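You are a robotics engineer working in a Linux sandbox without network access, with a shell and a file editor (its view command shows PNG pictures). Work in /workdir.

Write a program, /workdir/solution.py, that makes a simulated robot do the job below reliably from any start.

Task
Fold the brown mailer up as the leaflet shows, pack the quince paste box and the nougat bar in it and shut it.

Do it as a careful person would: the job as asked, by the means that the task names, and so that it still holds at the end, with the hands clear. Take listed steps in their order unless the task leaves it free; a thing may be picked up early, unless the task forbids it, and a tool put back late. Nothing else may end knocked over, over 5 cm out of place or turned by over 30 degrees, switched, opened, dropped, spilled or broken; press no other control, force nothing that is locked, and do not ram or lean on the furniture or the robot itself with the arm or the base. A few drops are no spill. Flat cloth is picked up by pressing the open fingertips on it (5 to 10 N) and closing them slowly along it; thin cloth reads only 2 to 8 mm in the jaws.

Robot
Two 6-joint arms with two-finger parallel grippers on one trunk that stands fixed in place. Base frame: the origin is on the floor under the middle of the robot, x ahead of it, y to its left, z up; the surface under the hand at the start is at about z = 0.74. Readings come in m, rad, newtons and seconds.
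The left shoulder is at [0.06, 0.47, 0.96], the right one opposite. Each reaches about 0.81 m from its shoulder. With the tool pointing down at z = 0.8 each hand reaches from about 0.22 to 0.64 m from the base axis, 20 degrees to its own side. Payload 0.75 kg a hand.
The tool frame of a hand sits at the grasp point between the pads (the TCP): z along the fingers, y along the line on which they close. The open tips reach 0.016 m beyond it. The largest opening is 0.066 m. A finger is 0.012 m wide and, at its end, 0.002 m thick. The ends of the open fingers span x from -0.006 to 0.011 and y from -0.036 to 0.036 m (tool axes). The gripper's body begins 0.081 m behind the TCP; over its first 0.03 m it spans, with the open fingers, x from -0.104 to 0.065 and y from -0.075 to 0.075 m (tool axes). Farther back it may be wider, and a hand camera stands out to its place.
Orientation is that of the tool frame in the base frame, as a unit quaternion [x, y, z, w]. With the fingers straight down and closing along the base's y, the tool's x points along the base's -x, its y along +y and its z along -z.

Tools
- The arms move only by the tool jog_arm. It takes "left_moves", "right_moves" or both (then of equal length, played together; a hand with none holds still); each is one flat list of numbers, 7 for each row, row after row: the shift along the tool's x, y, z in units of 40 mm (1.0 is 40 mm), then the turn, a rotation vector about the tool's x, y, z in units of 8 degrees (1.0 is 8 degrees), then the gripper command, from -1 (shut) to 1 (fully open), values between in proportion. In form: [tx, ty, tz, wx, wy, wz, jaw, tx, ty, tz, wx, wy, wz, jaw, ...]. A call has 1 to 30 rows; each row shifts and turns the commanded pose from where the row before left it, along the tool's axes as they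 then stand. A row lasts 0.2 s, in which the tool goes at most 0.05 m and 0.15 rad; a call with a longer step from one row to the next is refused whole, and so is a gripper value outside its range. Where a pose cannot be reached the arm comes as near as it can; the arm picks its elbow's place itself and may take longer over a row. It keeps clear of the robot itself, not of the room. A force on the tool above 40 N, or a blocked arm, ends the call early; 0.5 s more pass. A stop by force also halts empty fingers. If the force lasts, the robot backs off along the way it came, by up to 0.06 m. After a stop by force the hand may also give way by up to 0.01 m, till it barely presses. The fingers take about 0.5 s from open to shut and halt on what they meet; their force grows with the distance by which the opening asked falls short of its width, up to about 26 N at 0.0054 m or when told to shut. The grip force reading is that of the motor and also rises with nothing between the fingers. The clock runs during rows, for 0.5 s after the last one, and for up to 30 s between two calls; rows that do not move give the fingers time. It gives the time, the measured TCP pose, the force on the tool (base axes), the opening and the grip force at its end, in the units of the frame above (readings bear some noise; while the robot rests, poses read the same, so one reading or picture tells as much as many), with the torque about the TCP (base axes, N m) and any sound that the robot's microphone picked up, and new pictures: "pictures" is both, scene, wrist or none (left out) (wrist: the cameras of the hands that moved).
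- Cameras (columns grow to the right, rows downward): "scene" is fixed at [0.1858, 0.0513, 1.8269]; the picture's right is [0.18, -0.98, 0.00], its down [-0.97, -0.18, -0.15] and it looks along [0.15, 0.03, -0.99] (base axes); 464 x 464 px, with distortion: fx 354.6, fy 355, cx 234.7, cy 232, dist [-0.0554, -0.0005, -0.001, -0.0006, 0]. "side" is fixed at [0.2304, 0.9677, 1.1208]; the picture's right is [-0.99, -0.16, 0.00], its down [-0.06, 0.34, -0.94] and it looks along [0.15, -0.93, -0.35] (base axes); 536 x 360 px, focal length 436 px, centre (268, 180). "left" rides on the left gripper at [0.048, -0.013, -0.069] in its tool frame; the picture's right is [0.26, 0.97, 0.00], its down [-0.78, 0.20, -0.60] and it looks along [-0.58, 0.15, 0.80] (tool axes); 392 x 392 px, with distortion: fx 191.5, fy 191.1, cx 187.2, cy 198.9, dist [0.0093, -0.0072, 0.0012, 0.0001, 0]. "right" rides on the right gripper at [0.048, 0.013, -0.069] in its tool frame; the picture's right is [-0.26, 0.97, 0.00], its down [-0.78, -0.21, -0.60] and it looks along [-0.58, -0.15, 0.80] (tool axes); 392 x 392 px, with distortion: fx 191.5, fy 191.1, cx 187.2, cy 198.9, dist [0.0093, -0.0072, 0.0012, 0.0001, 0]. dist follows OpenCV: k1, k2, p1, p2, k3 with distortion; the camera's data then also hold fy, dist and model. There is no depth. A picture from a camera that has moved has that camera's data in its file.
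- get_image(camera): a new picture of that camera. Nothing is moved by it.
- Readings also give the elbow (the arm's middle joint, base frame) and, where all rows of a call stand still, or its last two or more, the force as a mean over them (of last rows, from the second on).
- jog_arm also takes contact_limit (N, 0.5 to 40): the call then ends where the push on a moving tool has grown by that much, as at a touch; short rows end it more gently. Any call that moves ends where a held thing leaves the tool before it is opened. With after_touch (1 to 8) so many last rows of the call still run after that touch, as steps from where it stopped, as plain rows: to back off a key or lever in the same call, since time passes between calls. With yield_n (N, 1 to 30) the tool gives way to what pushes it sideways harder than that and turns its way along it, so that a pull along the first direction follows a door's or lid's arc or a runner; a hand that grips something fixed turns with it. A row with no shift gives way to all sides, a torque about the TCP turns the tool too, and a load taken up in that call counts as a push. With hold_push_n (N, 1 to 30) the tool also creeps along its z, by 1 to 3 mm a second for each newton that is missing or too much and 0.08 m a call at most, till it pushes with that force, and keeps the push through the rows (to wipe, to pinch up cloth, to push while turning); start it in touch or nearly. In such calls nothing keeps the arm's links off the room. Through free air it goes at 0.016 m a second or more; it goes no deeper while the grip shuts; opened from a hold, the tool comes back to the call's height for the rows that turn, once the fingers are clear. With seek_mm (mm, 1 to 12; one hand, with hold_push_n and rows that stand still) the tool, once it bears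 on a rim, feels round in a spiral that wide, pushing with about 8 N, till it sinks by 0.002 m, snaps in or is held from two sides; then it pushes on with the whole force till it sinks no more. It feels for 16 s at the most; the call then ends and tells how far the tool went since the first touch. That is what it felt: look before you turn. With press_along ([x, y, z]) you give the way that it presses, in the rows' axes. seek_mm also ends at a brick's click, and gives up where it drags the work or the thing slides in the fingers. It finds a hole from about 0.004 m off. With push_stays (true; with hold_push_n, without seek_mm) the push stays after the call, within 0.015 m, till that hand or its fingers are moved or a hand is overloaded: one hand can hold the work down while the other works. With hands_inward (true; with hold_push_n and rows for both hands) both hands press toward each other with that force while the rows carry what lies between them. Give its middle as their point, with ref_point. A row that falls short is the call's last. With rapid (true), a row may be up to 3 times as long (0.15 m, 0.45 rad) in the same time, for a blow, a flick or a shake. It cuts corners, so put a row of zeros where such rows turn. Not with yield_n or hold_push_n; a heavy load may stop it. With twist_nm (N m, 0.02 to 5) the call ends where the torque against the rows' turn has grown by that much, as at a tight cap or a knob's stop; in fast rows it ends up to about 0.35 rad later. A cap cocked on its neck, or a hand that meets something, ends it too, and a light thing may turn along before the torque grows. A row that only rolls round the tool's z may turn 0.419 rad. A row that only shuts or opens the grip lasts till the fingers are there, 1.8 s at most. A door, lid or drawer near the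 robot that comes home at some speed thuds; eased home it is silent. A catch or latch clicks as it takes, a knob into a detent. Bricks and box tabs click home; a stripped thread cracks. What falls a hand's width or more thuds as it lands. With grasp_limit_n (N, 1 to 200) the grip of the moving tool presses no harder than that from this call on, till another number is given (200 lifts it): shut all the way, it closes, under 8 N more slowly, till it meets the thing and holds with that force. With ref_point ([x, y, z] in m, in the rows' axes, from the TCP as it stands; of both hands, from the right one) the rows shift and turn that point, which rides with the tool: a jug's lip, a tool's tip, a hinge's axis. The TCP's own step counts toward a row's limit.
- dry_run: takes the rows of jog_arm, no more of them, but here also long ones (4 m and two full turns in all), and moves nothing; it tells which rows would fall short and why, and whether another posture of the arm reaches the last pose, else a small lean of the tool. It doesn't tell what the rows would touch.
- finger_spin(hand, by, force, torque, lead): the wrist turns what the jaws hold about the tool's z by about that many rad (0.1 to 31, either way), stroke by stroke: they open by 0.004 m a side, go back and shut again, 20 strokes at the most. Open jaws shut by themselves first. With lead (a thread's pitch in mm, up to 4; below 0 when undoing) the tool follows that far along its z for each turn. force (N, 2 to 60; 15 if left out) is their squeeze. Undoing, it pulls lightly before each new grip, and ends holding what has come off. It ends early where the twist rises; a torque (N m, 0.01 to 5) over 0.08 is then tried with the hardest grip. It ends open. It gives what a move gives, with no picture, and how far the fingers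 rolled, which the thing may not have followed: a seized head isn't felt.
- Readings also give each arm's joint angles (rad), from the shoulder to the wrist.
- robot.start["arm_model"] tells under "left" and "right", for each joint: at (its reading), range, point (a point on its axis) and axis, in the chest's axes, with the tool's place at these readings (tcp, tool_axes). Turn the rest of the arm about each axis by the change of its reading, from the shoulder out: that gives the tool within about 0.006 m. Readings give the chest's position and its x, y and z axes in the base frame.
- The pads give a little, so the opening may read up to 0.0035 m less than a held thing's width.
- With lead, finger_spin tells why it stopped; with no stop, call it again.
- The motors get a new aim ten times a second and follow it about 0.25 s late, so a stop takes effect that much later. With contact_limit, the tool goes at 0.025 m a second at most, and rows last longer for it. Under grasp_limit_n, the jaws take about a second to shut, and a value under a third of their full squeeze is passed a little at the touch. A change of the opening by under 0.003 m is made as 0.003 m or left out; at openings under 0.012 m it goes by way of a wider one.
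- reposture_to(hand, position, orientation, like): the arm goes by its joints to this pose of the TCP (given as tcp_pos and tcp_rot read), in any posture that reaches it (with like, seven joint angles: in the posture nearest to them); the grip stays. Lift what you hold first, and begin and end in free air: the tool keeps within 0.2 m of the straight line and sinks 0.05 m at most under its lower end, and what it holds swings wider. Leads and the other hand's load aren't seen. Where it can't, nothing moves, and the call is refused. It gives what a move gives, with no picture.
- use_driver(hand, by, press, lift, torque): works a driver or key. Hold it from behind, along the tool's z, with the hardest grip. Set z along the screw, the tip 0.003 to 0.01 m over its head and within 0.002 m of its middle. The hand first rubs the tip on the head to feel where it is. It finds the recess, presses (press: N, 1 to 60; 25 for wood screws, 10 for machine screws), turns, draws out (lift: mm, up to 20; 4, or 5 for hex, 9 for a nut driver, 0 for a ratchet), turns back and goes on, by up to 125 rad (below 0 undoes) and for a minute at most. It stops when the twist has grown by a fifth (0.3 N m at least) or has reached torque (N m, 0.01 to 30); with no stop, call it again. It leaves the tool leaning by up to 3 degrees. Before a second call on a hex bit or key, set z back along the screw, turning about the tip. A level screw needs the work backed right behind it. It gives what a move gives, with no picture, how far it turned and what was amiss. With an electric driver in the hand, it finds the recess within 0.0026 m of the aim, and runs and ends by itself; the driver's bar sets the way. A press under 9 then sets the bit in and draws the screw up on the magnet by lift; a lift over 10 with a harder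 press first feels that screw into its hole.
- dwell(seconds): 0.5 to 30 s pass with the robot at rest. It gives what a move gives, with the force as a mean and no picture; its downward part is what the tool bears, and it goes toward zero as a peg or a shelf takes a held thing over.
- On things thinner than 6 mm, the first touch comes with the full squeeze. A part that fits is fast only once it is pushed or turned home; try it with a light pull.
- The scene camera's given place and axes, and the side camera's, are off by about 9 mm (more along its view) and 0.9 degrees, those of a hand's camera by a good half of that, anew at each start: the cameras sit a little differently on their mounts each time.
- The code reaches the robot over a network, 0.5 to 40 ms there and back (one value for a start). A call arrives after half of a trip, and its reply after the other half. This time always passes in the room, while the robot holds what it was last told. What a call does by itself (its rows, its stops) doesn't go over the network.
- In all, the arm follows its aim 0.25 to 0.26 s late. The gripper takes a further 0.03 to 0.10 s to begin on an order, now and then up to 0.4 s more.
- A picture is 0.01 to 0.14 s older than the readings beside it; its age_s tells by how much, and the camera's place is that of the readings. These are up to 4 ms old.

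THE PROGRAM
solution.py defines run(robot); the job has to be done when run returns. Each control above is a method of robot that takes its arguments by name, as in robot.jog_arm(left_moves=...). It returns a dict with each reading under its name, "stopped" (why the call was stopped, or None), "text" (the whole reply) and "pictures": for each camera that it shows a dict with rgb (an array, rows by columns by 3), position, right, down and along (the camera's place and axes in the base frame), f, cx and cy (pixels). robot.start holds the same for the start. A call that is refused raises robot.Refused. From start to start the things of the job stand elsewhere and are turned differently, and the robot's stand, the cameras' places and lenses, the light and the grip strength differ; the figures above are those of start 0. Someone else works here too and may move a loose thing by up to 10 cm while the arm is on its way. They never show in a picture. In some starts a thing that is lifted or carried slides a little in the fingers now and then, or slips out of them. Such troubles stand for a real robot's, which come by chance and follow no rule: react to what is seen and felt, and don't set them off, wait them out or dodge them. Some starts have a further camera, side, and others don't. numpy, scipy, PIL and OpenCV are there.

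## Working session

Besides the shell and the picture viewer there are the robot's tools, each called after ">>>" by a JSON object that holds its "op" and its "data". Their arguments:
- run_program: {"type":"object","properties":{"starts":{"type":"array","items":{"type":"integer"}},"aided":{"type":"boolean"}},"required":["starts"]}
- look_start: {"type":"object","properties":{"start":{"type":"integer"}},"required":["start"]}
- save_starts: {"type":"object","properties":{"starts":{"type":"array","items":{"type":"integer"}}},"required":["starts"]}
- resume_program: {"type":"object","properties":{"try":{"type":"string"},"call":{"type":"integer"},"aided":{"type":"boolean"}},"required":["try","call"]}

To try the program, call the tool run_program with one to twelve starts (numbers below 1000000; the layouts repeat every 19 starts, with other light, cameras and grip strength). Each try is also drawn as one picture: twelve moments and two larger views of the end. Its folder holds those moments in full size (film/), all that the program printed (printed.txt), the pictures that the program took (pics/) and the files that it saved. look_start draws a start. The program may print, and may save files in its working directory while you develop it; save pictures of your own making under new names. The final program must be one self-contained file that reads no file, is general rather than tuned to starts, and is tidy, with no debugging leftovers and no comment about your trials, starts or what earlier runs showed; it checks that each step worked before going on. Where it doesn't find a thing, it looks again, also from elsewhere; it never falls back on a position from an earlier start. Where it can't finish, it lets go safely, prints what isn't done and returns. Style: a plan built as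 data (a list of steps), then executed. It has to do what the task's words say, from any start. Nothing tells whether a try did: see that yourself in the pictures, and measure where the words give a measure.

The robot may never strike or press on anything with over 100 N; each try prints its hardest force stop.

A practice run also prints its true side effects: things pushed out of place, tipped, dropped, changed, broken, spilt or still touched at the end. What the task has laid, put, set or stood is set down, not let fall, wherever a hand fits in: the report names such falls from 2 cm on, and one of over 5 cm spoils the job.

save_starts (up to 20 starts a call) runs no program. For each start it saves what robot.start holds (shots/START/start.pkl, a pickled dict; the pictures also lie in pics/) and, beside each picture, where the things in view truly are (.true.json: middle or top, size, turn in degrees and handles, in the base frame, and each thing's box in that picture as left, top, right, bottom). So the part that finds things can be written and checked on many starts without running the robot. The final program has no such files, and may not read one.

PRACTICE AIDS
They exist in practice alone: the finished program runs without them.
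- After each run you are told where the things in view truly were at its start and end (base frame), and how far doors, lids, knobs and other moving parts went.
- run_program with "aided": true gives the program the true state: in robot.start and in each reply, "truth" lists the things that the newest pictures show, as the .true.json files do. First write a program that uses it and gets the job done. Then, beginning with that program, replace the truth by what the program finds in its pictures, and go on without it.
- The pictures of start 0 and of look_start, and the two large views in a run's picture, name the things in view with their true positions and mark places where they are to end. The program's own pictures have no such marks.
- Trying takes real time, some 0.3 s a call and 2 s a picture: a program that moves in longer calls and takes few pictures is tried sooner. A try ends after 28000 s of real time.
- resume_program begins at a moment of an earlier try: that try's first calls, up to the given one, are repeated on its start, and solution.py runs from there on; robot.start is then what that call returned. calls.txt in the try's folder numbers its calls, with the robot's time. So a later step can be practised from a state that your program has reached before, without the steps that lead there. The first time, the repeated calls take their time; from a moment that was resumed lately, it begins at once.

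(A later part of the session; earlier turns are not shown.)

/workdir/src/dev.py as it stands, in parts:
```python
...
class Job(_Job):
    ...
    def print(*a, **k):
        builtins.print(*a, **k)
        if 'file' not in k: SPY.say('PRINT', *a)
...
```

View /workdir/runs/067_start36/film.png

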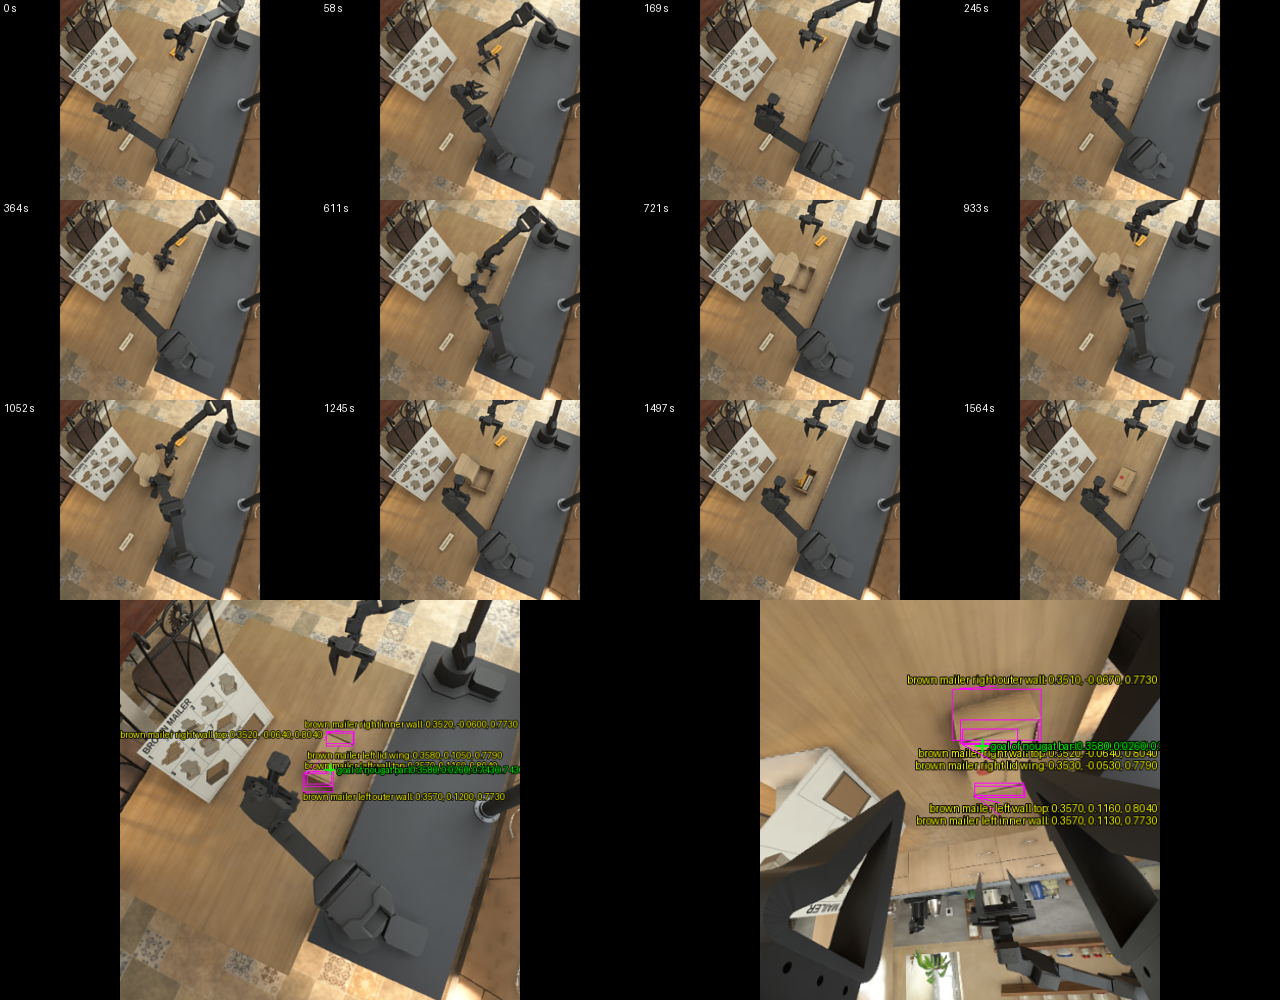

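```bash
cd /workdir; python -c "
from PIL import Image
import glob
for f in sorted(glob.glob('runs/067_start*/film.png')):
    print(f, Image.open(f).size)
print(Image.open('runs/067_start36/film/11_1564s.png').size)
"; for s in 36 43; do echo == $s; cat runs/067_start$s/printed.txt | tail -30; ls runs/067_start$s/pics | tail -5; done
```

```text
runs/067_start36/film.png (1280, 1000)
runs/067_start37/film.png (1280, 1000)
runs/067_start38/film.png (1280, 1000)
runs/067_start39/film.png (1280, 1000)
runs/067_start40/film.png (1280, 1000)
runs/067_start41/film.png (1280, 1000)
runs/067_start42/film.png (1280, 1000)
runs/067_start43/film.png (1280, 1000)
runs/067_start44/film.png (1280, 1000)
runs/067_start45/film.png (1280, 1000)
(640, 400)
== 36
The mailer is folded, packed and shut.
637_left.png
638_right.json
638_right.png
639_scene.json
639_scene.png
== 43
set the walls upright: stopped in row 5 (left hand): the force on the tool passed its limit at 44 N (the readings are from after the stop); the commanded pose is now the measured one
The mailer is folded, packed and shut.
645_left.png
646_right.json
646_right.png
647_scene.json
647_scene.png
```

```bash
cd /workdir; cat > endmont.py <<'E'
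import glob, json, sys, os, re
import numpy as np, cv2
run = sys.argv[1]
rows = []
for d in sorted(glob.glob(f'runs/{run}_start*')):
    pics = sorted(glob.glob(d + '/pics/*.png'), key=lambda f: int(os.path.basename(f).split('_')[0]))
    tiles = []
    for cam in ('scene', 'left', 'right'):
        f = [p for p in pics if p.endswith(cam + '.png')][-1]
        im = cv2.imread(f)
        # find the red mark on the lid
        b, g, r = [im[..., i].astype(float) for i in range(3)]
        red = cv2.GaussianBlur(np.clip(r - 1.9 * g, 0, None).astype(np.float32), (0, 0), 2)
        h, w = red.shape
        if cam == 'scene':
            m = np.zeros_like(red); m[130:330, 130:330] = 1
            y, x = np.unravel_index((red * m).argmax(), red.shape); s = 50
        else:
            m = np.zeros_like(red); m[60:300, 80:320] = 1
            y, x = np.unravel_index((red * m).argmax(), red.shape); s = 85
        y = int(np.clip(y, s, h - s)); x = int(np.clip(x, s, w - s))
        t = cv2.resize(im[y - s:y + s, x - s:x + s], (270, 270), interpolation=cv2.INTER_CUBIC)
        cv2.putText(t, d[-2:] + ' ' + os.path.basename(f)[:-4], (3, 14), 0, 0.45, (0, 255, 255), 1)
        tiles.append(t)
    rows.append(np.hstack(tiles))
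n = (len(rows) + 1) // 2
if len(rows) % 2: rows.append(np.zeros_like(rows[0]))
cv2.imwrite('endmont.png', np.hstack([np.vstack(rows[:n]), np.vstack(rows[n:])]))
E
python endmont.py 067
```

```text
(no output)
```

View /workdir/endmont.png

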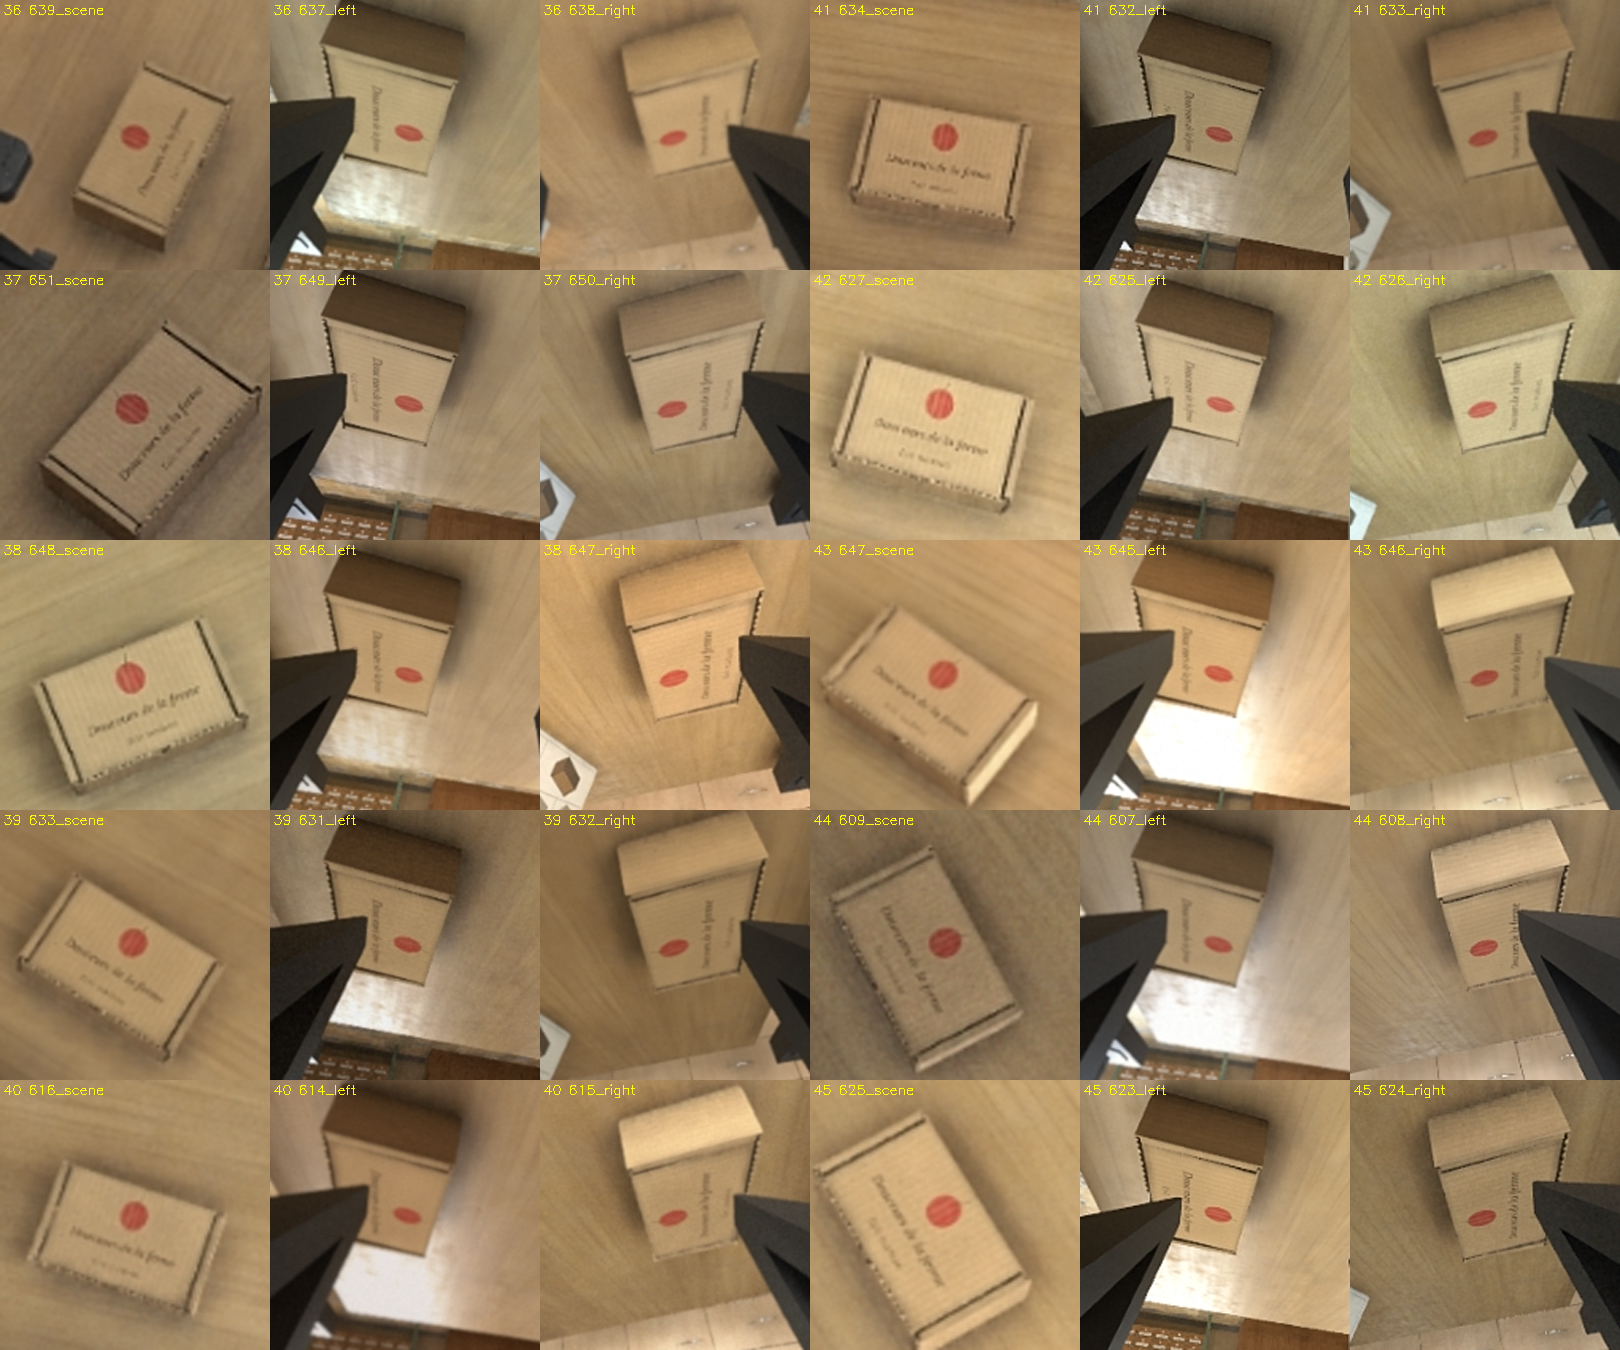

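>>> {"op": "run_program", "data": {"starts": [46,47,48,49,50,51,52,53,54]}}

```text
start 46: the program ran to its end; ended at 1521 s after 597 calls; force stops 1, the hardest at 40 N; side effects: none; picture: runs/068_start46/film.png
truly, at the start (base frame, m): brown mailer middle [0.298, -0.03, 0.741], turned -90.0 degrees; quince paste box middle [0.371, -0.422, 0.749], turned -34.0 degrees; brown mailer inside top [0.302, -0.03, 0.743], turned -90.0 degrees; nougat bar middle [0.309, 0.357, 0.749], turned -95.0 degrees; brown mailer left back ear middle [0.385, 0.085, 0.741], turned to 0.0 degrees (shut 90.0, open 0.0); brown mailer left outer wall middle [0.298, 0.095, 0.741], turned to -0.0 degrees (shut 90.0, open 0.0); brown mailer left wall top middle [0.298, 0.13, 0.741], turned to 0.0 degrees (shut 90.0, open 0.0); brown mailer left inner wall middle [0.298, 0.164, 0.741], turned to 0.0 degrees (shut 90.0, open 0.0); brown mailer back wall middle [0.386, -0.03, 0.741], turned to -0.0 degrees (shut 90.0, open 0.0); brown mailer right back ear middle [0.385, -0.145, 0.741], turned to 0.0 degrees (shut 90.0, open 0.0); brown mailer right wall top middle [0.298, -0.19, 0.741], turned to 0.0 degrees (shut 90.0, open 0.0); brown mailer right inner wall middle [0.298, -0.224, 0.741], turned to 0.0 degrees (shut 90.0, open 0.0); brown mailer left lid wing middle [0.473, 0.075, 0.741], turned to 0.0 degrees (shut 90.0, open 0.0); brown mailer right outer wall middle [0.298, -0.155, 0.741], turned to -0.0 degrees (shut 90.0, open 0.0); brown mailer left front ear middle [0.211, 0.085, 0.741], turned to -0.0 degrees (shut 90.0, open 0.0); brown mailer right lid wing middle [0.473, -0.135, 0.741], turned to 0.0 degrees (shut 90.0, open 0.0)
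truly, at the end (base frame, m): brown mailer middle [0.368, 0.023, 0.741], turned -93.0 degrees; quince paste box middle [0.394, 0.02, 0.752], turned 86.0 degrees; brown mailer inside top [0.372, 0.023, 0.743], turned -93.0 degrees; nougat bar middle [0.34, 0.026, 0.752], turned -92.0 degrees; brown mailer left wall top middle [0.373, 0.113, 0.805], turned to 90.2 degrees (shut 90.0, open 0.0); brown mailer right wall top middle [0.363, -0.067, 0.804], turned to 94.9 degrees (shut 90.0, open 0.0); brown mailer right back ear middle [0.394, -0.068, 0.771], turned to 89.5 degrees (shut 90.0, open 0.0); brown mailer left back ear middle [0.404, 0.112, 0.771], turned to 89.5 degrees (shut 90.0, open 0.0); brown mailer left outer wall middle [0.373, 0.117, 0.773], turned to 89.6 degrees (shut 90.0, open 0.0); brown mailer right outer wall middle [0.363, -0.07, 0.773], turned to 89.6 degrees (shut 90.0, open 0.0); brown mailer left lid wing middle [0.373, 0.103, 0.779], turned to 96.3 degrees (shut 90.0, open 0.0); brown mailer right lid wing middle [0.365, -0.056, 0.779], turned to 97.3 degrees (shut 90.0, open 0.0); brown mailer left inner wall middle [0.372, 0.11, 0.773], turned to 89.1 degrees (shut 90.0, open 0.0); brown mailer right inner wall middle [0.363, -0.063, 0.773], turned to 85.3 degrees (shut 90.0, open 0.0); brown mailer left front ear middle [0.341, 0.115, 0.772], turned to 89.5 degrees (shut 90.0, open 0.0); brown mailer right front ear middle [0.332, -0.065, 0.772], turned to 89.5 degrees (shut 90.0, open 0.0)
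truly, parts that move: brown mailer left back ear turns from 90 (shut) to 0 (open) degrees: 0 at the start, -44.5 to 146.6 on the way, 89.5 at the end; brown mailer left outer wall turns from 90 (shut) to 0 (open) degrees: -0 at the start, -0.1 to 90.8 on the way, 89.6 at the end; brown mailer left wall top turns from 90 (shut) to 0 (open) degrees: 0 at the start, -0.1 to 98.5 on the way, 90.2 at the end; brown mailer left inner wall turns from 90 (shut) to 0 (open) degrees: 0 at the start, 0 to 110.1 on the way, 89.1 at the end; brown mailer back wall turns from 90 (shut) to 0 (open) degrees: -0 at the start, -0.1 to 162.9 on the way, 90.9 at the end; brown mailer right back ear turns from 90 (shut) to 0 (open) degrees: 0 at the start, -78.8 to 145.1 on the way, 89.5 at the end; brown mailer right wall top turns from 90 (shut) to 0 (open) degrees: 0 at the start, -0.5 to 99.6 on the way, 94.9 at the end; brown mailer right inner wall turns from 90 (shut) to 0 (open) degrees: 0 at the start, 0 to 109 on the way, 85.3 at the end
roll a side wall in: stopped in row 2 (right hand): the force on the tool passed its limit at 40 N (the readings are from after the stop); the commanded pose is now the measured one
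The mailer is folded, packed and shut.

start 47: the program ran to its end; ended at 1579 s after 611 calls; force stops 0; side effects: none; picture: runs/068_start47/film.png
truly, at the start (base frame, m): brown mailer middle [0.298, 0.02, 0.741], turned -90.0 degrees; quince paste box middle [0.323, -0.35, 0.749], turned 161.0 degrees; brown mailer inside top [0.302, 0.02, 0.743], turned -90.0 degrees; nougat bar middle [0.325, 0.385, 0.749], turned 11.0 degrees; brown mailer right back ear middle [0.385, -0.095, 0.741], turned to 0.0 degrees (shut 90.0, open 0.0); brown mailer right inner wall middle [0.298, -0.174, 0.741], turned to 0.0 degrees (shut 90.0, open 0.0); brown mailer right wall top middle [0.298, -0.14, 0.741], turned to 0.0 degrees (shut 90.0, open 0.0); brown mailer right outer wall middle [0.298, -0.105, 0.741], turned to -0.0 degrees (shut 90.0, open 0.0); brown mailer left back ear middle [0.385, 0.135, 0.741], turned to 0.0 degrees (shut 90.0, open 0.0); brown mailer right lid wing middle [0.473, -0.085, 0.741], turned to 0.0 degrees (shut 90.0, open 0.0); brown mailer left wall top middle [0.298, 0.18, 0.741], turned to 0.0 degrees (shut 90.0, open 0.0); brown mailer left inner wall middle [0.298, 0.214, 0.741], turned to 0.0 degrees (shut 90.0, open 0.0); brown mailer left outer wall middle [0.298, 0.145, 0.741], turned to -0.0 degrees (shut 90.0, open 0.0); brown mailer left lid wing middle [0.473, 0.125, 0.741], turned to 0.0 degrees (shut 90.0, open 0.0); brown mailer back wall middle [0.386, 0.02, 0.741], turned to -0.0 degrees (shut 90.0, open 0.0); brown mailer right front ear middle [0.211, -0.095, 0.741], turned to -0.0 degrees (shut 90.0, open 0.0)
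truly, at the end (base frame, m): brown mailer middle [0.37, 0.024, 0.741], turned -90.0 degrees; quince paste box middle [0.394, 0.025, 0.752], turned -91.0 degrees; brown mailer inside top [0.374, 0.024, 0.743], turned -90.0 degrees; nougat bar middle [0.342, 0.026, 0.752], turned -91.0 degrees; brown mailer left wall top middle [0.37, 0.114, 0.804], turned to 91.6 degrees (shut 90.0, open 0.0); brown mailer right wall top middle [0.369, -0.066, 0.804], turned to 94.9 degrees (shut 90.0, open 0.0); brown mailer right back ear middle [0.4, -0.066, 0.771], turned to 89.5 degrees (shut 90.0, open 0.0); brown mailer left back ear middle [0.401, 0.114, 0.771], turned to 89.5 degrees (shut 90.0, open 0.0); brown mailer left outer wall middle [0.37, 0.118, 0.773], turned to 89.6 degrees (shut 90.0, open 0.0); brown mailer right outer wall middle [0.369, -0.069, 0.773], turned to 89.6 degrees (shut 90.0, open 0.0); brown mailer right lid wing middle [0.371, -0.056, 0.779], turned to 95.0 degrees (shut 90.0, open 0.0); brown mailer left lid wing middle [0.371, 0.102, 0.779], turned to 99.7 degrees (shut 90.0, open 0.0); brown mailer left inner wall middle [0.37, 0.111, 0.773], turned to 87.7 degrees (shut 90.0, open 0.0); brown mailer right inner wall middle [0.369, -0.063, 0.773], turned to 85.4 degrees (shut 90.0, open 0.0); brown mailer left front ear middle [0.338, 0.114, 0.772], turned to 89.5 degrees (shut 90.0, open 0.0); brown mailer right front ear middle [0.338, -0.066, 0.772], turned to 89.5 degrees (shut 90.0, open 0.0)
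truly, parts that move: brown mailer right back ear turns from 90 (shut) to 0 (open) degrees: 0 at the start, -44.3 to 144.1 on the way, 89.5 at the end; brown mailer right inner wall turns from 90 (shut) to 0 (open) degrees: 0 at the start, -0.1 to 109.6 on the way, 85.4 at the end; brown mailer right wall top turns from 90 (shut) to 0 (open) degrees: 0 at the start, -0.3 to 98.5 on the way, 94.9 at the end; brown mailer right outer wall turns from 90 (shut) to 0 (open) degrees: -0 at the start, -0.1 to 90.4 on the way, 89.6 at the end; brown mailer left back ear turns from 90 (shut) to 0 (open) degrees: 0 at the start, -78.8 to 142.2 on the way, 89.5 at the end; brown mailer right lid wing turns from 90 (shut) to 0 (open) degrees: 0 at the start, -0.7 to 159.9 on the way, 95 at the end; brown mailer left wall top turns from 90 (shut) to 0 (open) degrees: 0 at the start, -0.2 to 99.4 on the way, 91.6 at the end; brown mailer left inner wall turns from 90 (shut) to 0 (open) degrees: 0 at the start, 0 to 109.9 on the way, 87.7 at the end
The mailer is folded, packed and shut.

start 48: the program ran to its end; ended at 1523 s after 592 calls; force stops 1, the hardest at 40 N; side effects: none; picture: runs/068_start48/film.png
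truly, at the start (base frame, m): brown mailer middle [0.296, 0.059, 0.741], turned -92.0 degrees; quince paste box middle [0.354, -0.299, 0.749], turned -26.0 degrees; brown mailer inside top [0.3, 0.059, 0.743], turned -92.0 degrees; nougat bar middle [0.336, 0.449, 0.749], turned 114.0 degrees; brown mailer right back ear middle [0.379, -0.059, 0.741], turned to 0.0 degrees (shut 90.0, open 0.0); brown mailer right outer wall middle [0.292, -0.066, 0.741], turned to -0.0 degrees (shut 90.0, open 0.0); brown mailer right wall top middle [0.291, -0.101, 0.741], turned to 0.0 degrees (shut 90.0, open 0.0); brown mailer back wall middle [0.384, 0.056, 0.741], turned to -0.0 degrees (shut 90.0, open 0.0); brown mailer right inner wall middle [0.29, -0.135, 0.741], turned to 0.0 degrees (shut 90.0, open 0.0); brown mailer right lid wing middle [0.468, -0.052, 0.741], turned to 0.0 degrees (shut 90.0, open 0.0); brown mailer right front ear middle [0.206, -0.053, 0.741], turned to -0.0 degrees (shut 90.0, open 0.0); brown mailer lid middle [0.471, 0.053, 0.741], turned to -0.0 degrees (shut 90.0, open 0.0); brown mailer front wall middle [0.209, 0.062, 0.741], turned to 0.0 degrees (shut 90.0, open 0.0); brown mailer left inner wall middle [0.303, 0.253, 0.741], turned to 0.0 degrees (shut 90.0, open 0.0); brown mailer left wall top middle [0.302, 0.219, 0.741], turned to 0.0 degrees (shut 90.0, open 0.0); brown mailer left outer wall middle [0.301, 0.184, 0.741], turned to -0.0 degrees (shut 90.0, open 0.0)
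truly, at the end (base frame, m): brown mailer middle [0.362, 0.028, 0.741], turned -92.0 degrees; quince paste box middle [0.388, 0.025, 0.752], turned 87.0 degrees; brown mailer inside top [0.366, 0.027, 0.743], turned -92.0 degrees; nougat bar middle [0.335, 0.033, 0.752], turned 88.0 degrees; brown mailer right wall top middle [0.36, -0.063, 0.804], turned to 90.6 degrees (shut 90.0, open 0.0); brown mailer left wall top middle [0.365, 0.118, 0.805], turned to 90.4 degrees (shut 90.0, open 0.0); brown mailer right back ear middle [0.39, -0.063, 0.771], turned to 89.5 degrees (shut 90.0, open 0.0); brown mailer left back ear middle [0.396, 0.117, 0.771], turned to 89.5 degrees (shut 90.0, open 0.0); brown mailer left outer wall middle [0.365, 0.121, 0.773], turned to 89.6 degrees (shut 90.0, open 0.0); brown mailer right outer wall middle [0.359, -0.066, 0.773], turned to 89.6 degrees (shut 90.0, open 0.0); brown mailer right lid wing middle [0.361, -0.052, 0.779], turned to 96.4 degrees (shut 90.0, open 0.0); brown mailer left lid wing middle [0.366, 0.106, 0.779], turned to 98.9 degrees (shut 90.0, open 0.0); brown mailer right inner wall middle [0.36, -0.059, 0.773], turned to 88.8 degrees (shut 90.0, open 0.0); brown mailer left inner wall middle [0.365, 0.114, 0.773], turned to 89.0 degrees (shut 90.0, open 0.0); brown mailer left front ear middle [0.333, 0.119, 0.772], turned to 89.5 degrees (shut 90.0, open 0.0); brown mailer right front ear middle [0.328, -0.062, 0.772], turned to 89.5 degrees (shut 90.0, open 0.0)
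truly, parts that move: brown mailer right back ear turns from 90 (shut) to 0 (open) degrees: 0 at the start, -44.3 to 141.9 on the way, 89.5 at the end; brown mailer right outer wall turns from 90 (shut) to 0 (open) degrees: -0 at the start, -0 to 90.4 on the way, 89.6 at the end; brown mailer right wall top turns from 90 (shut) to 0 (open) degrees: 0 at the start, -0.2 to 99.5 on the way, 90.6 at the end; brown mailer back wall turns from 90 (shut) to 0 (open) degrees: -0 at the start, -0.1 to 162.9 on the way, 90.9 at the end; brown mailer right inner wall turns from 90 (shut) to 0 (open) degrees: 0 at the start, -0.1 to 110.9 on the way, 88.8 at the end; brown mailer right lid wing turns from 90 (shut) to 0 (open) degrees: 0 at the start, -1.3 to 162.1 on the way, 96.4 at the end; brown mailer right front ear turns from 90 (shut) to 0 (open) degrees: -0 at the start, -58.3 to 144 on the way, 89.5 at the end; brown mailer lid turns from 90 (shut) to 0 (open) degrees: -0 at the start, -87.7 to 91.5 on the way, 91.5 at the end
roll a side wall in: stopped in row 2 (left hand): the force on the tool passed its limit at 40 N (the readings are from after the stop); the commanded pose is now the measured one
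The mailer is folded, packed and shut.

start 49: the program ran to its end; ended at 1581 s after 617 calls; force stops 1, the hardest at 40 N; side effects: none; picture: runs/068_start49/film.png
truly, at the start (base frame, m): brown mailer middle [0.29, 0.11, 0.741], turned -89.0 degrees; quince paste box middle [0.353, -0.265, 0.749], turned -102.0 degrees; brown mailer inside top [0.294, 0.11, 0.743], turned -89.0 degrees; nougat bar middle [0.323, 0.532, 0.749], turned -120.0 degrees; brown mailer right back ear middle [0.379, -0.004, 0.741], turned to 0.0 degrees (shut 90.0, open 0.0); brown mailer right outer wall middle [0.293, -0.015, 0.741], turned to -0.0 degrees (shut 90.0, open 0.0); brown mailer right wall top middle [0.293, -0.05, 0.741], turned to 0.0 degrees (shut 90.0, open 0.0); brown mailer right inner wall middle [0.294, -0.085, 0.741], turned to 0.0 degrees (shut 90.0, open 0.0); brown mailer left inner wall middle [0.286, 0.304, 0.741], turned to 0.0 degrees (shut 90.0, open 0.0); brown mailer right lid wing middle [0.467, 0.008, 0.741], turned to 0.0 degrees (shut 90.0, open 0.0); brown mailer back wall middle [0.378, 0.111, 0.741], turned to -0.0 degrees (shut 90.0, open 0.0); brown mailer left wall top middle [0.287, 0.269, 0.741], turned to 0.0 degrees (shut 90.0, open 0.0); brown mailer right front ear middle [0.206, -0.007, 0.741], turned to -0.0 degrees (shut 90.0, open 0.0); brown mailer lid middle [0.465, 0.113, 0.741], turned to -0.0 degrees (shut 90.0, open 0.0); brown mailer left outer wall middle [0.288, 0.235, 0.741], turned to -0.0 degrees (shut 90.0, open 0.0); brown mailer left back ear middle [0.375, 0.226, 0.741], turned to 0.0 degrees (shut 90.0, open 0.0)
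truly, at the end (base frame, m): brown mailer middle [0.362, 0.023, 0.742], turned -91.0 degrees; quince paste box middle [0.386, 0.02, 0.752], turned -91.0 degrees; brown mailer inside top [0.366, 0.023, 0.743], turned -91.0 degrees; nougat bar middle [0.335, 0.024, 0.752], turned 89.0 degrees; brown mailer right wall top middle [0.36, -0.067, 0.804], turned to 95.0 degrees (shut 90.0, open 0.0); brown mailer left wall top middle [0.363, 0.114, 0.804], turned to 90.8 degrees (shut 90.0, open 0.0); brown mailer right back ear middle [0.391, -0.067, 0.771], turned to 89.5 degrees (shut 90.0, open 0.0); brown mailer right outer wall middle [0.36, -0.07, 0.773], turned to 89.6 degrees (shut 90.0, open 0.0); brown mailer right lid wing middle [0.361, -0.057, 0.779], turned to 92.9 degrees (shut 90.0, open 0.0); brown mailer left back ear middle [0.394, 0.113, 0.771], turned to 89.5 degrees (shut 90.0, open 0.0); brown mailer left outer wall middle [0.363, 0.117, 0.773], turned to 89.6 degrees (shut 90.0, open 0.0); brown mailer right inner wall middle [0.36, -0.063, 0.773], turned to 84.8 degrees (shut 90.0, open 0.0); brown mailer left lid wing middle [0.364, 0.102, 0.779], turned to 97.4 degrees (shut 90.0, open 0.0); brown mailer left inner wall middle [0.363, 0.11, 0.773], turned to 88.5 degrees (shut 90.0, open 0.0); brown mailer right front ear middle [0.328, -0.066, 0.772], turned to 89.5 degrees (shut 90.0, open 0.0); brown mailer left front ear middle [0.331, 0.114, 0.772], turned to 89.5 degrees (shut 90.0, open 0.0)
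truly, parts that move: brown mailer right back ear turns from 90 (shut) to 0 (open) degrees: 0 at the start, -44.4 to 142.9 on the way, 89.5 at the end; brown mailer right outer wall turns from 90 (shut) to 0 (open) degrees: -0 at the start, -0.1 to 90.4 on the way, 89.6 at the end; brown mailer right wall top turns from 90 (shut) to 0 (open) degrees: 0 at the start, -0.1 to 98.8 on the way, 95 at the end; brown mailer right inner wall turns from 90 (shut) to 0 (open) degrees: 0 at the start, 0 to 110 on the way, 84.8 at the end; brown mailer left inner wall turns from 90 (shut) to 0 (open) degrees: 0 at the start, 0 to 109.4 on the way, 88.5 at the end; brown mailer right lid wing turns from 90 (shut) to 0 (open) degrees: 0 at the start, 0 to 161.6 on the way, 92.9 at the end; brown mailer back wall turns from 90 (shut) to 0 (open) degrees: -0 at the start, -0.1 to 162.9 on the way, 90.9 at the end; brown mailer left wall top turns from 90 (shut) to 0 (open) degrees: 0 at the start, 0 to 99.6 on the way, 90.8 at the end
slide the mailer into place: stopped in row 4 (left hand): the force on the tool passed its limit at 40 N (the readings are from after the stop); the commanded pose is now the measured one
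The mailer is folded, packed and shut.

start 50: the program ran to its end; ended at 1498 s after 593 calls; force stops 0; side effects: none; picture: runs/068_start50/film.png
truly, at the start (base frame, m): brown mailer middle [0.348, -0.03, 0.741], turned -90.0 degrees; quince paste box middle [0.406, -0.385, 0.749], turned 8.0 degrees; brown mailer inside top [0.352, -0.03, 0.743], turned -90.0 degrees; nougat bar middle [0.402, 0.341, 0.749], turned 150.0 degrees; brown mailer right outer wall middle [0.348, -0.155, 0.741], turned to -0.0 degrees (shut 90.0, open 0.0); brown mailer right back ear middle [0.435, -0.145, 0.741], turned to 0.0 degrees (shut 90.0, open 0.0); brown mailer right wall top middle [0.348, -0.19, 0.741], turned to 0.0 degrees (shut 90.0, open 0.0); brown mailer right inner wall middle [0.348, -0.224, 0.741], turned to 0.0 degrees (shut 90.0, open 0.0); brown mailer left inner wall middle [0.348, 0.164, 0.741], turned to 0.0 degrees (shut 90.0, open 0.0); brown mailer left wall top middle [0.348, 0.13, 0.741], turned to 0.0 degrees (shut 90.0, open 0.0); brown mailer right front ear middle [0.261, -0.145, 0.741], turned to -0.0 degrees (shut 90.0, open 0.0); brown mailer back wall middle [0.436, -0.03, 0.741], turned to -0.0 degrees (shut 90.0, open 0.0); brown mailer left outer wall middle [0.348, 0.095, 0.741], turned to -0.0 degrees (shut 90.0, open 0.0); brown mailer right lid wing middle [0.523, -0.135, 0.741], turned to 0.0 degrees (shut 90.0, open 0.0); brown mailer left back ear middle [0.435, 0.085, 0.741], turned to 0.0 degrees (shut 90.0, open 0.0); brown mailer front wall middle [0.26, -0.03, 0.741], turned to 0.0 degrees (shut 90.0, open 0.0)
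truly, at the end (base frame, m): brown mailer middle [0.366, 0.024, 0.741], turned -93.0 degrees; quince paste box middle [0.392, 0.02, 0.752], turned 87.0 degrees; brown mailer inside top [0.37, 0.024, 0.743], turned -93.0 degrees; nougat bar middle [0.339, 0.024, 0.752], turned 86.0 degrees; brown mailer right wall top middle [0.361, -0.066, 0.804], turned to 94.9 degrees (shut 90.0, open 0.0); brown mailer left wall top middle [0.371, 0.114, 0.804], turned to 91.0 degrees (shut 90.0, open 0.0); brown mailer right back ear middle [0.392, -0.068, 0.771], turned to 89.5 degrees (shut 90.0, open 0.0); brown mailer right outer wall middle [0.361, -0.069, 0.773], turned to 89.6 degrees (shut 90.0, open 0.0); brown mailer right lid wing middle [0.362, -0.057, 0.779], turned to 93.5 degrees (shut 90.0, open 0.0); brown mailer left back ear middle [0.402, 0.112, 0.771], turned to 89.5 degrees (shut 90.0, open 0.0); brown mailer left outer wall middle [0.371, 0.117, 0.773], turned to 89.6 degrees (shut 90.0, open 0.0); brown mailer right inner wall middle [0.361, -0.063, 0.773], turned to 84.9 degrees (shut 90.0, open 0.0); brown mailer left lid wing middle [0.371, 0.103, 0.779], turned to 95.8 degrees (shut 90.0, open 0.0); brown mailer left inner wall middle [0.371, 0.11, 0.773], turned to 88.4 degrees (shut 90.0, open 0.0); brown mailer right front ear middle [0.329, -0.064, 0.772], turned to 89.5 degrees (shut 90.0, open 0.0); brown mailer left front ear middle [0.339, 0.116, 0.772], turned to 89.5 degrees (shut 90.0, open 0.0)
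truly, parts that move: brown mailer right outer wall turns from 90 (shut) to 0 (open) degrees: -0 at the start, -0.1 to 90.4 on the way, 89.6 at the end; brown mailer right back ear turns from 90 (shut) to 0 (open) degrees: 0 at the start, -78.8 to 143.3 on the way, 89.5 at the end; brown mailer right wall top turns from 90 (shut) to 0 (open) degrees: 0 at the start, -0.3 to 99.5 on the way, 94.9 at the end; brown mailer right inner wall turns from 90 (shut) to 0 (open) degrees: 0 at the start, 0 to 109.9 on the way, 84.9 at the end; brown mailer left inner wall turns from 90 (shut) to 0 (open) degrees: 0 at the start, -0.1 to 110 on the way, 88.4 at the end; brown mailer left wall top turns from 90 (shut) to 0 (open) degrees: 0 at the start, -0.1 to 99.4 on the way, 91 at the end; brown mailer right front ear turns from 90 (shut) to 0 (open) degrees: -0 at the start, -49.8 to 144.3 on the way, 89.5 at the end; brown mailer back wall turns from 90 (shut) to 0 (open) degrees: -0 at the start, -0.1 to 162.8 on the way, 91.1 at the end
pack the quince paste box: stopped in row 5 (right hand): the held thing left the tool; the commanded pose is now the measured one
The mailer is folded, packed and shut.

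start 51: the program ran to its end; ended at 1534 s after 590 calls; force stops 0; side effects: none; picture: runs/068_start51/film.png
truly, at the start (base frame, m): brown mailer middle [0.294, -0.036, 0.741], turned -94.0 degrees; quince paste box middle [0.335, -0.431, 0.749], turned -78.0 degrees; brown mailer inside top [0.298, -0.037, 0.743], turned -94.0 degrees; nougat bar middle [0.313, 0.366, 0.749], turned 90.0 degrees; brown mailer left wall top middle [0.305, 0.123, 0.741], turned to 0.0 degrees (shut 90.0, open 0.0); brown mailer left inner wall middle [0.307, 0.157, 0.741], turned to 0.0 degrees (shut 90.0, open 0.0); brown mailer left outer wall middle [0.303, 0.088, 0.741], turned to -0.0 degrees (shut 90.0, open 0.0); brown mailer left back ear middle [0.389, 0.073, 0.741], turned to 0.0 degrees (shut 90.0, open 0.0); brown mailer left front ear middle [0.216, 0.084, 0.741], turned to -0.0 degrees (shut 90.0, open 0.0); brown mailer left lid wing middle [0.476, 0.057, 0.741], turned to 0.0 degrees (shut 90.0, open 0.0); brown mailer back wall middle [0.382, -0.042, 0.741], turned to -0.0 degrees (shut 90.0, open 0.0); brown mailer right inner wall middle [0.281, -0.23, 0.741], turned to 0.0 degrees (shut 90.0, open 0.0); brown mailer right back ear middle [0.373, -0.157, 0.741], turned to 0.0 degrees (shut 90.0, open 0.0); brown mailer right wall top middle [0.284, -0.196, 0.741], turned to 0.0 degrees (shut 90.0, open 0.0); brown mailer front wall middle [0.207, -0.03, 0.741], turned to 0.0 degrees (shut 90.0, open 0.0); brown mailer right outer wall middle [0.286, -0.161, 0.741], turned to -0.0 degrees (shut 90.0, open 0.0)
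truly, at the end (base frame, m): brown mailer middle [0.367, 0.021, 0.741], turned -96.0 degrees; quince paste box middle [0.391, 0.014, 0.752], turned 83.0 degrees; brown mailer inside top [0.371, 0.021, 0.743], turned -96.0 degrees; nougat bar middle [0.339, 0.026, 0.752], turned 84.0 degrees; brown mailer right wall top middle [0.358, -0.069, 0.804], turned to 94.9 degrees (shut 90.0, open 0.0); brown mailer left wall top middle [0.375, 0.111, 0.804], turned to 92.0 degrees (shut 90.0, open 0.0); brown mailer right back ear middle [0.389, -0.072, 0.771], turned to 89.5 degrees (shut 90.0, open 0.0); brown mailer right outer wall middle [0.358, -0.072, 0.773], turned to 89.6 degrees (shut 90.0, open 0.0); brown mailer left back ear middle [0.406, 0.108, 0.771], turned to 89.5 degrees (shut 90.0, open 0.0); brown mailer left outer wall middle [0.376, 0.114, 0.773], turned to 89.6 degrees (shut 90.0, open 0.0); brown mailer right lid wing middle [0.36, -0.058, 0.779], turned to 96.6 degrees (shut 90.0, open 0.0); brown mailer right inner wall middle [0.358, -0.065, 0.773], turned to 84.7 degrees (shut 90.0, open 0.0); brown mailer left lid wing middle [0.376, 0.099, 0.779], turned to 97.6 degrees (shut 90.0, open 0.0); brown mailer left inner wall middle [0.375, 0.107, 0.773], turned to 87.3 degrees (shut 90.0, open 0.0); brown mailer right front ear middle [0.326, -0.066, 0.772], turned to 89.5 degrees (shut 90.0, open 0.0); brown mailer left front ear middle [0.344, 0.114, 0.772], turned to 89.5 degrees (shut 90.0, open 0.0)
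truly, parts that move: brown mailer left wall top turns from 90 (shut) to 0 (open) degrees: 0 at the start, -0.3 to 99.1 on the way, 92 at the end; brown mailer left inner wall turns from 90 (shut) to 0 (open) degrees: 0 at the start, 0 to 111.3 on the way, 87.3 at the end; brown mailer left outer wall turns from 90 (shut) to 0 (open) degrees: -0 at the start, -0.1 to 91 on the way, 89.6 at the end; brown mailer left back ear turns from 90 (shut) to 0 (open) degrees: 0 at the start, -44.3 to 145.9 on the way, 89.5 at the end; brown mailer left front ear turns from 90 (shut) to 0 (open) degrees: -0 at the start, -53.5 to 146.3 on the way, 89.5 at the end; brown mailer left lid wing turns from 90 (shut) to 0 (open) degrees: 0 at the start, -0.4 to 165.6 on the way, 97.6 at the end; brown mailer back wall turns from 90 (shut) to 0 (open) degrees: -0 at the start, -0.1 to 162.8 on the way, 90.9 at the end; brown mailer right inner wall turns from 90 (shut) to 0 (open) degrees: 0 at the start, 0 to 109.6 on the way, 84.7 at the end
The mailer is folded, packed and shut.

start 52: the program ran to its end; ended at 1530 s after 592 calls; force stops 0; side effects: none; picture: runs/068_start52/film.png
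truly, at the start (base frame, m): brown mailer middle [0.298, -0.08, 0.741], turned -90.0 degrees; quince paste box middle [0.308, -0.459, 0.749], turned 47.0 degrees; brown mailer inside top [0.302, -0.08, 0.743], turned -90.0 degrees; nougat bar middle [0.355, 0.318, 0.749], turned 179.0 degrees; brown mailer left back ear middle [0.385, 0.035, 0.741], turned to 0.0 degrees (shut 90.0, open 0.0); brown mailer left outer wall middle [0.298, 0.045, 0.741], turned to -0.0 degrees (shut 90.0, open 0.0); brown mailer left wall top middle [0.298, 0.08, 0.741], turned to 0.0 degrees (shut 90.0, open 0.0); brown mailer left inner wall middle [0.298, 0.114, 0.741], turned to 0.0 degrees (shut 90.0, open 0.0); brown mailer left lid wing middle [0.473, 0.025, 0.741], turned to 0.0 degrees (shut 90.0, open 0.0); brown mailer left front ear middle [0.211, 0.035, 0.741], turned to -0.0 degrees (shut 90.0, open 0.0); brown mailer right back ear middle [0.385, -0.195, 0.741], turned to 0.0 degrees (shut 90.0, open 0.0); brown mailer back wall middle [0.386, -0.08, 0.741], turned to -0.0 degrees (shut 90.0, open 0.0); brown mailer right lid wing middle [0.473, -0.185, 0.741], turned to 0.0 degrees (shut 90.0, open 0.0); brown mailer right inner wall middle [0.298, -0.274, 0.741], turned to 0.0 degrees (shut 90.0, open 0.0); brown mailer right wall top middle [0.298, -0.24, 0.741], turned to 0.0 degrees (shut 90.0, open 0.0); brown mailer right outer wall middle [0.298, -0.205, 0.741], turned to -0.0 degrees (shut 90.0, open 0.0)
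truly, at the end (base frame, m): brown mailer middle [0.36, 0.024, 0.741], turned -95.0 degrees; quince paste box middle [0.383, 0.02, 0.752], turned 84.0 degrees; brown mailer inside top [0.364, 0.024, 0.743], turned -95.0 degrees; nougat bar middle [0.333, 0.027, 0.752], turned 85.0 degrees; brown mailer right wall top middle [0.352, -0.066, 0.804], turned to 94.9 degrees (shut 90.0, open 0.0); brown mailer left wall top middle [0.368, 0.114, 0.805], turned to 89.9 degrees (shut 90.0, open 0.0); brown mailer right back ear middle [0.383, -0.068, 0.771], turned to 89.5 degrees (shut 90.0, open 0.0); brown mailer left back ear middle [0.399, 0.111, 0.771], turned to 89.5 degrees (shut 90.0, open 0.0); brown mailer left outer wall middle [0.368, 0.117, 0.773], turned to 89.6 degrees (shut 90.0, open 0.0); brown mailer right outer wall middle [0.351, -0.069, 0.773], turned to 89.6 degrees (shut 90.0, open 0.0); brown mailer right lid wing middle [0.354, -0.055, 0.779], turned to 95.8 degrees (shut 90.0, open 0.0); brown mailer left lid wing middle [0.368, 0.102, 0.779], turned to 98.6 degrees (shut 90.0, open 0.0); brown mailer left inner wall middle [0.368, 0.11, 0.774], turned to 89.4 degrees (shut 90.0, open 0.0); brown mailer right inner wall middle [0.352, -0.062, 0.773], turned to 84.9 degrees (shut 90.0, open 0.0); brown mailer left front ear middle [0.336, 0.117, 0.772], turned to 89.5 degrees (shut 90.0, open 0.0); brown mailer right front ear middle [0.32, -0.063, 0.772], turned to 89.5 degrees (shut 90.0, open 0.0)
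truly, parts that move: brown mailer left back ear turns from 90 (shut) to 0 (open) degrees: 0 at the start, -44.3 to 148.6 on the way, 89.5 at the end; brown mailer left outer wall turns from 90 (shut) to 0 (open) degrees: -0 at the start, -0.1 to 90.9 on the way, 89.6 at the end; brown mailer left wall top turns from 90 (shut) to 0 (open) degrees: 0 at the start, -0.2 to 99.2 on the way, 89.9 at the end; brown mailer left inner wall turns from 90 (shut) to 0 (open) degrees: 0 at the start, -0.1 to 109.9 on the way, 89.4 at the end; brown mailer left lid wing turns from 90 (shut) to 0 (open) degrees: 0 at the start, 0 to 165.8 on the way, 98.6 at the end; brown mailer left front ear turns from 90 (shut) to 0 (open) degrees: -0 at the start, -49 to 144.1 on the way, 89.5 at the end; brown mailer right back ear turns from 90 (shut) to 0 (open) degrees: 0 at the start, -78.8 to 145.6 on the way, 89.5 at the end; brown mailer back wall turns from 90 (shut) to 0 (open) degrees: -0 at the start, -0.1 to 162.9 on the way, 90.9 at the end
The mailer is folded, packed and shut.

start 53: the program ran to its end; ended at 1494 s after 591 calls; force stops 0; side effects: none; picture: runs/068_start53/film.png
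truly, at the start (base frame, m): brown mailer middle [0.298, -0.08, 0.741], turned -90.0 degrees; quince paste box middle [0.356, -0.481, 0.749], turned -169.0 degrees; brown mailer inside top [0.302, -0.08, 0.743], turned -90.0 degrees; nougat bar middle [0.327, 0.285, 0.749], turned -2.0 degrees; brown mailer left back ear middle [0.385, 0.035, 0.741], turned to 0.0 degrees (shut 90.0, open 0.0); brown mailer left outer wall middle [0.298, 0.045, 0.741], turned to -0.0 degrees (shut 90.0, open 0.0); brown mailer left wall top middle [0.298, 0.08, 0.741], turned to 0.0 degrees (shut 90.0, open 0.0); brown mailer left inner wall middle [0.298, 0.114, 0.741], turned to 0.0 degrees (shut 90.0, open 0.0); brown mailer left lid wing middle [0.473, 0.025, 0.741], turned to 0.0 degrees (shut 90.0, open 0.0); brown mailer back wall middle [0.386, -0.08, 0.741], turned to -0.0 degrees (shut 90.0, open 0.0); brown mailer left front ear middle [0.211, 0.035, 0.741], turned to -0.0 degrees (shut 90.0, open 0.0); brown mailer right inner wall middle [0.298, -0.274, 0.741], turned to 0.0 degrees (shut 90.0, open 0.0); brown mailer lid middle [0.472, -0.08, 0.741], turned to -0.0 degrees (shut 90.0, open 0.0); brown mailer right wall top middle [0.298, -0.24, 0.741], turned to 0.0 degrees (shut 90.0, open 0.0); brown mailer front wall middle [0.21, -0.08, 0.741], turned to 0.0 degrees (shut 90.0, open 0.0); brown mailer right outer wall middle [0.298, -0.205, 0.741], turned to -0.0 degrees (shut 90.0, open 0.0)
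truly, at the end (base frame, m): brown mailer middle [0.364, 0.03, 0.741], turned -96.0 degrees; quince paste box middle [0.39, 0.026, 0.752], turned -96.0 degrees; brown mailer inside top [0.368, 0.03, 0.743], turned -96.0 degrees; nougat bar middle [0.338, 0.031, 0.752], turned -96.0 degrees; brown mailer right wall top middle [0.355, -0.06, 0.804], turned to 90.7 degrees (shut 90.0, open 0.0); brown mailer left wall top middle [0.374, 0.12, 0.805], turned to 90.2 degrees (shut 90.0, open 0.0); brown mailer right back ear middle [0.386, -0.063, 0.771], turned to 89.5 degrees (shut 90.0, open 0.0); brown mailer right outer wall middle [0.355, -0.063, 0.773], turned to 89.6 degrees (shut 90.0, open 0.0); brown mailer left back ear middle [0.405, 0.116, 0.771], turned to 89.5 degrees (shut 90.0, open 0.0); brown mailer left outer wall middle [0.374, 0.123, 0.773], turned to 89.6 degrees (shut 90.0, open 0.0); brown mailer right lid wing middle [0.357, -0.048, 0.779], turned to 98.1 degrees (shut 90.0, open 0.0); brown mailer right inner wall middle [0.355, -0.056, 0.773], turned to 88.7 degrees (shut 90.0, open 0.0); brown mailer left lid wing middle [0.374, 0.108, 0.779], turned to 97.6 degrees (shut 90.0, open 0.0); brown mailer left inner wall middle [0.373, 0.116, 0.774], turned to 89.2 degrees (shut 90.0, open 0.0); brown mailer right front ear middle [0.323, -0.056, 0.772], turned to 89.5 degrees (shut 90.0, open 0.0); brown mailer left front ear middle [0.342, 0.123, 0.772], turned to 89.5 degrees (shut 90.0, open 0.0)
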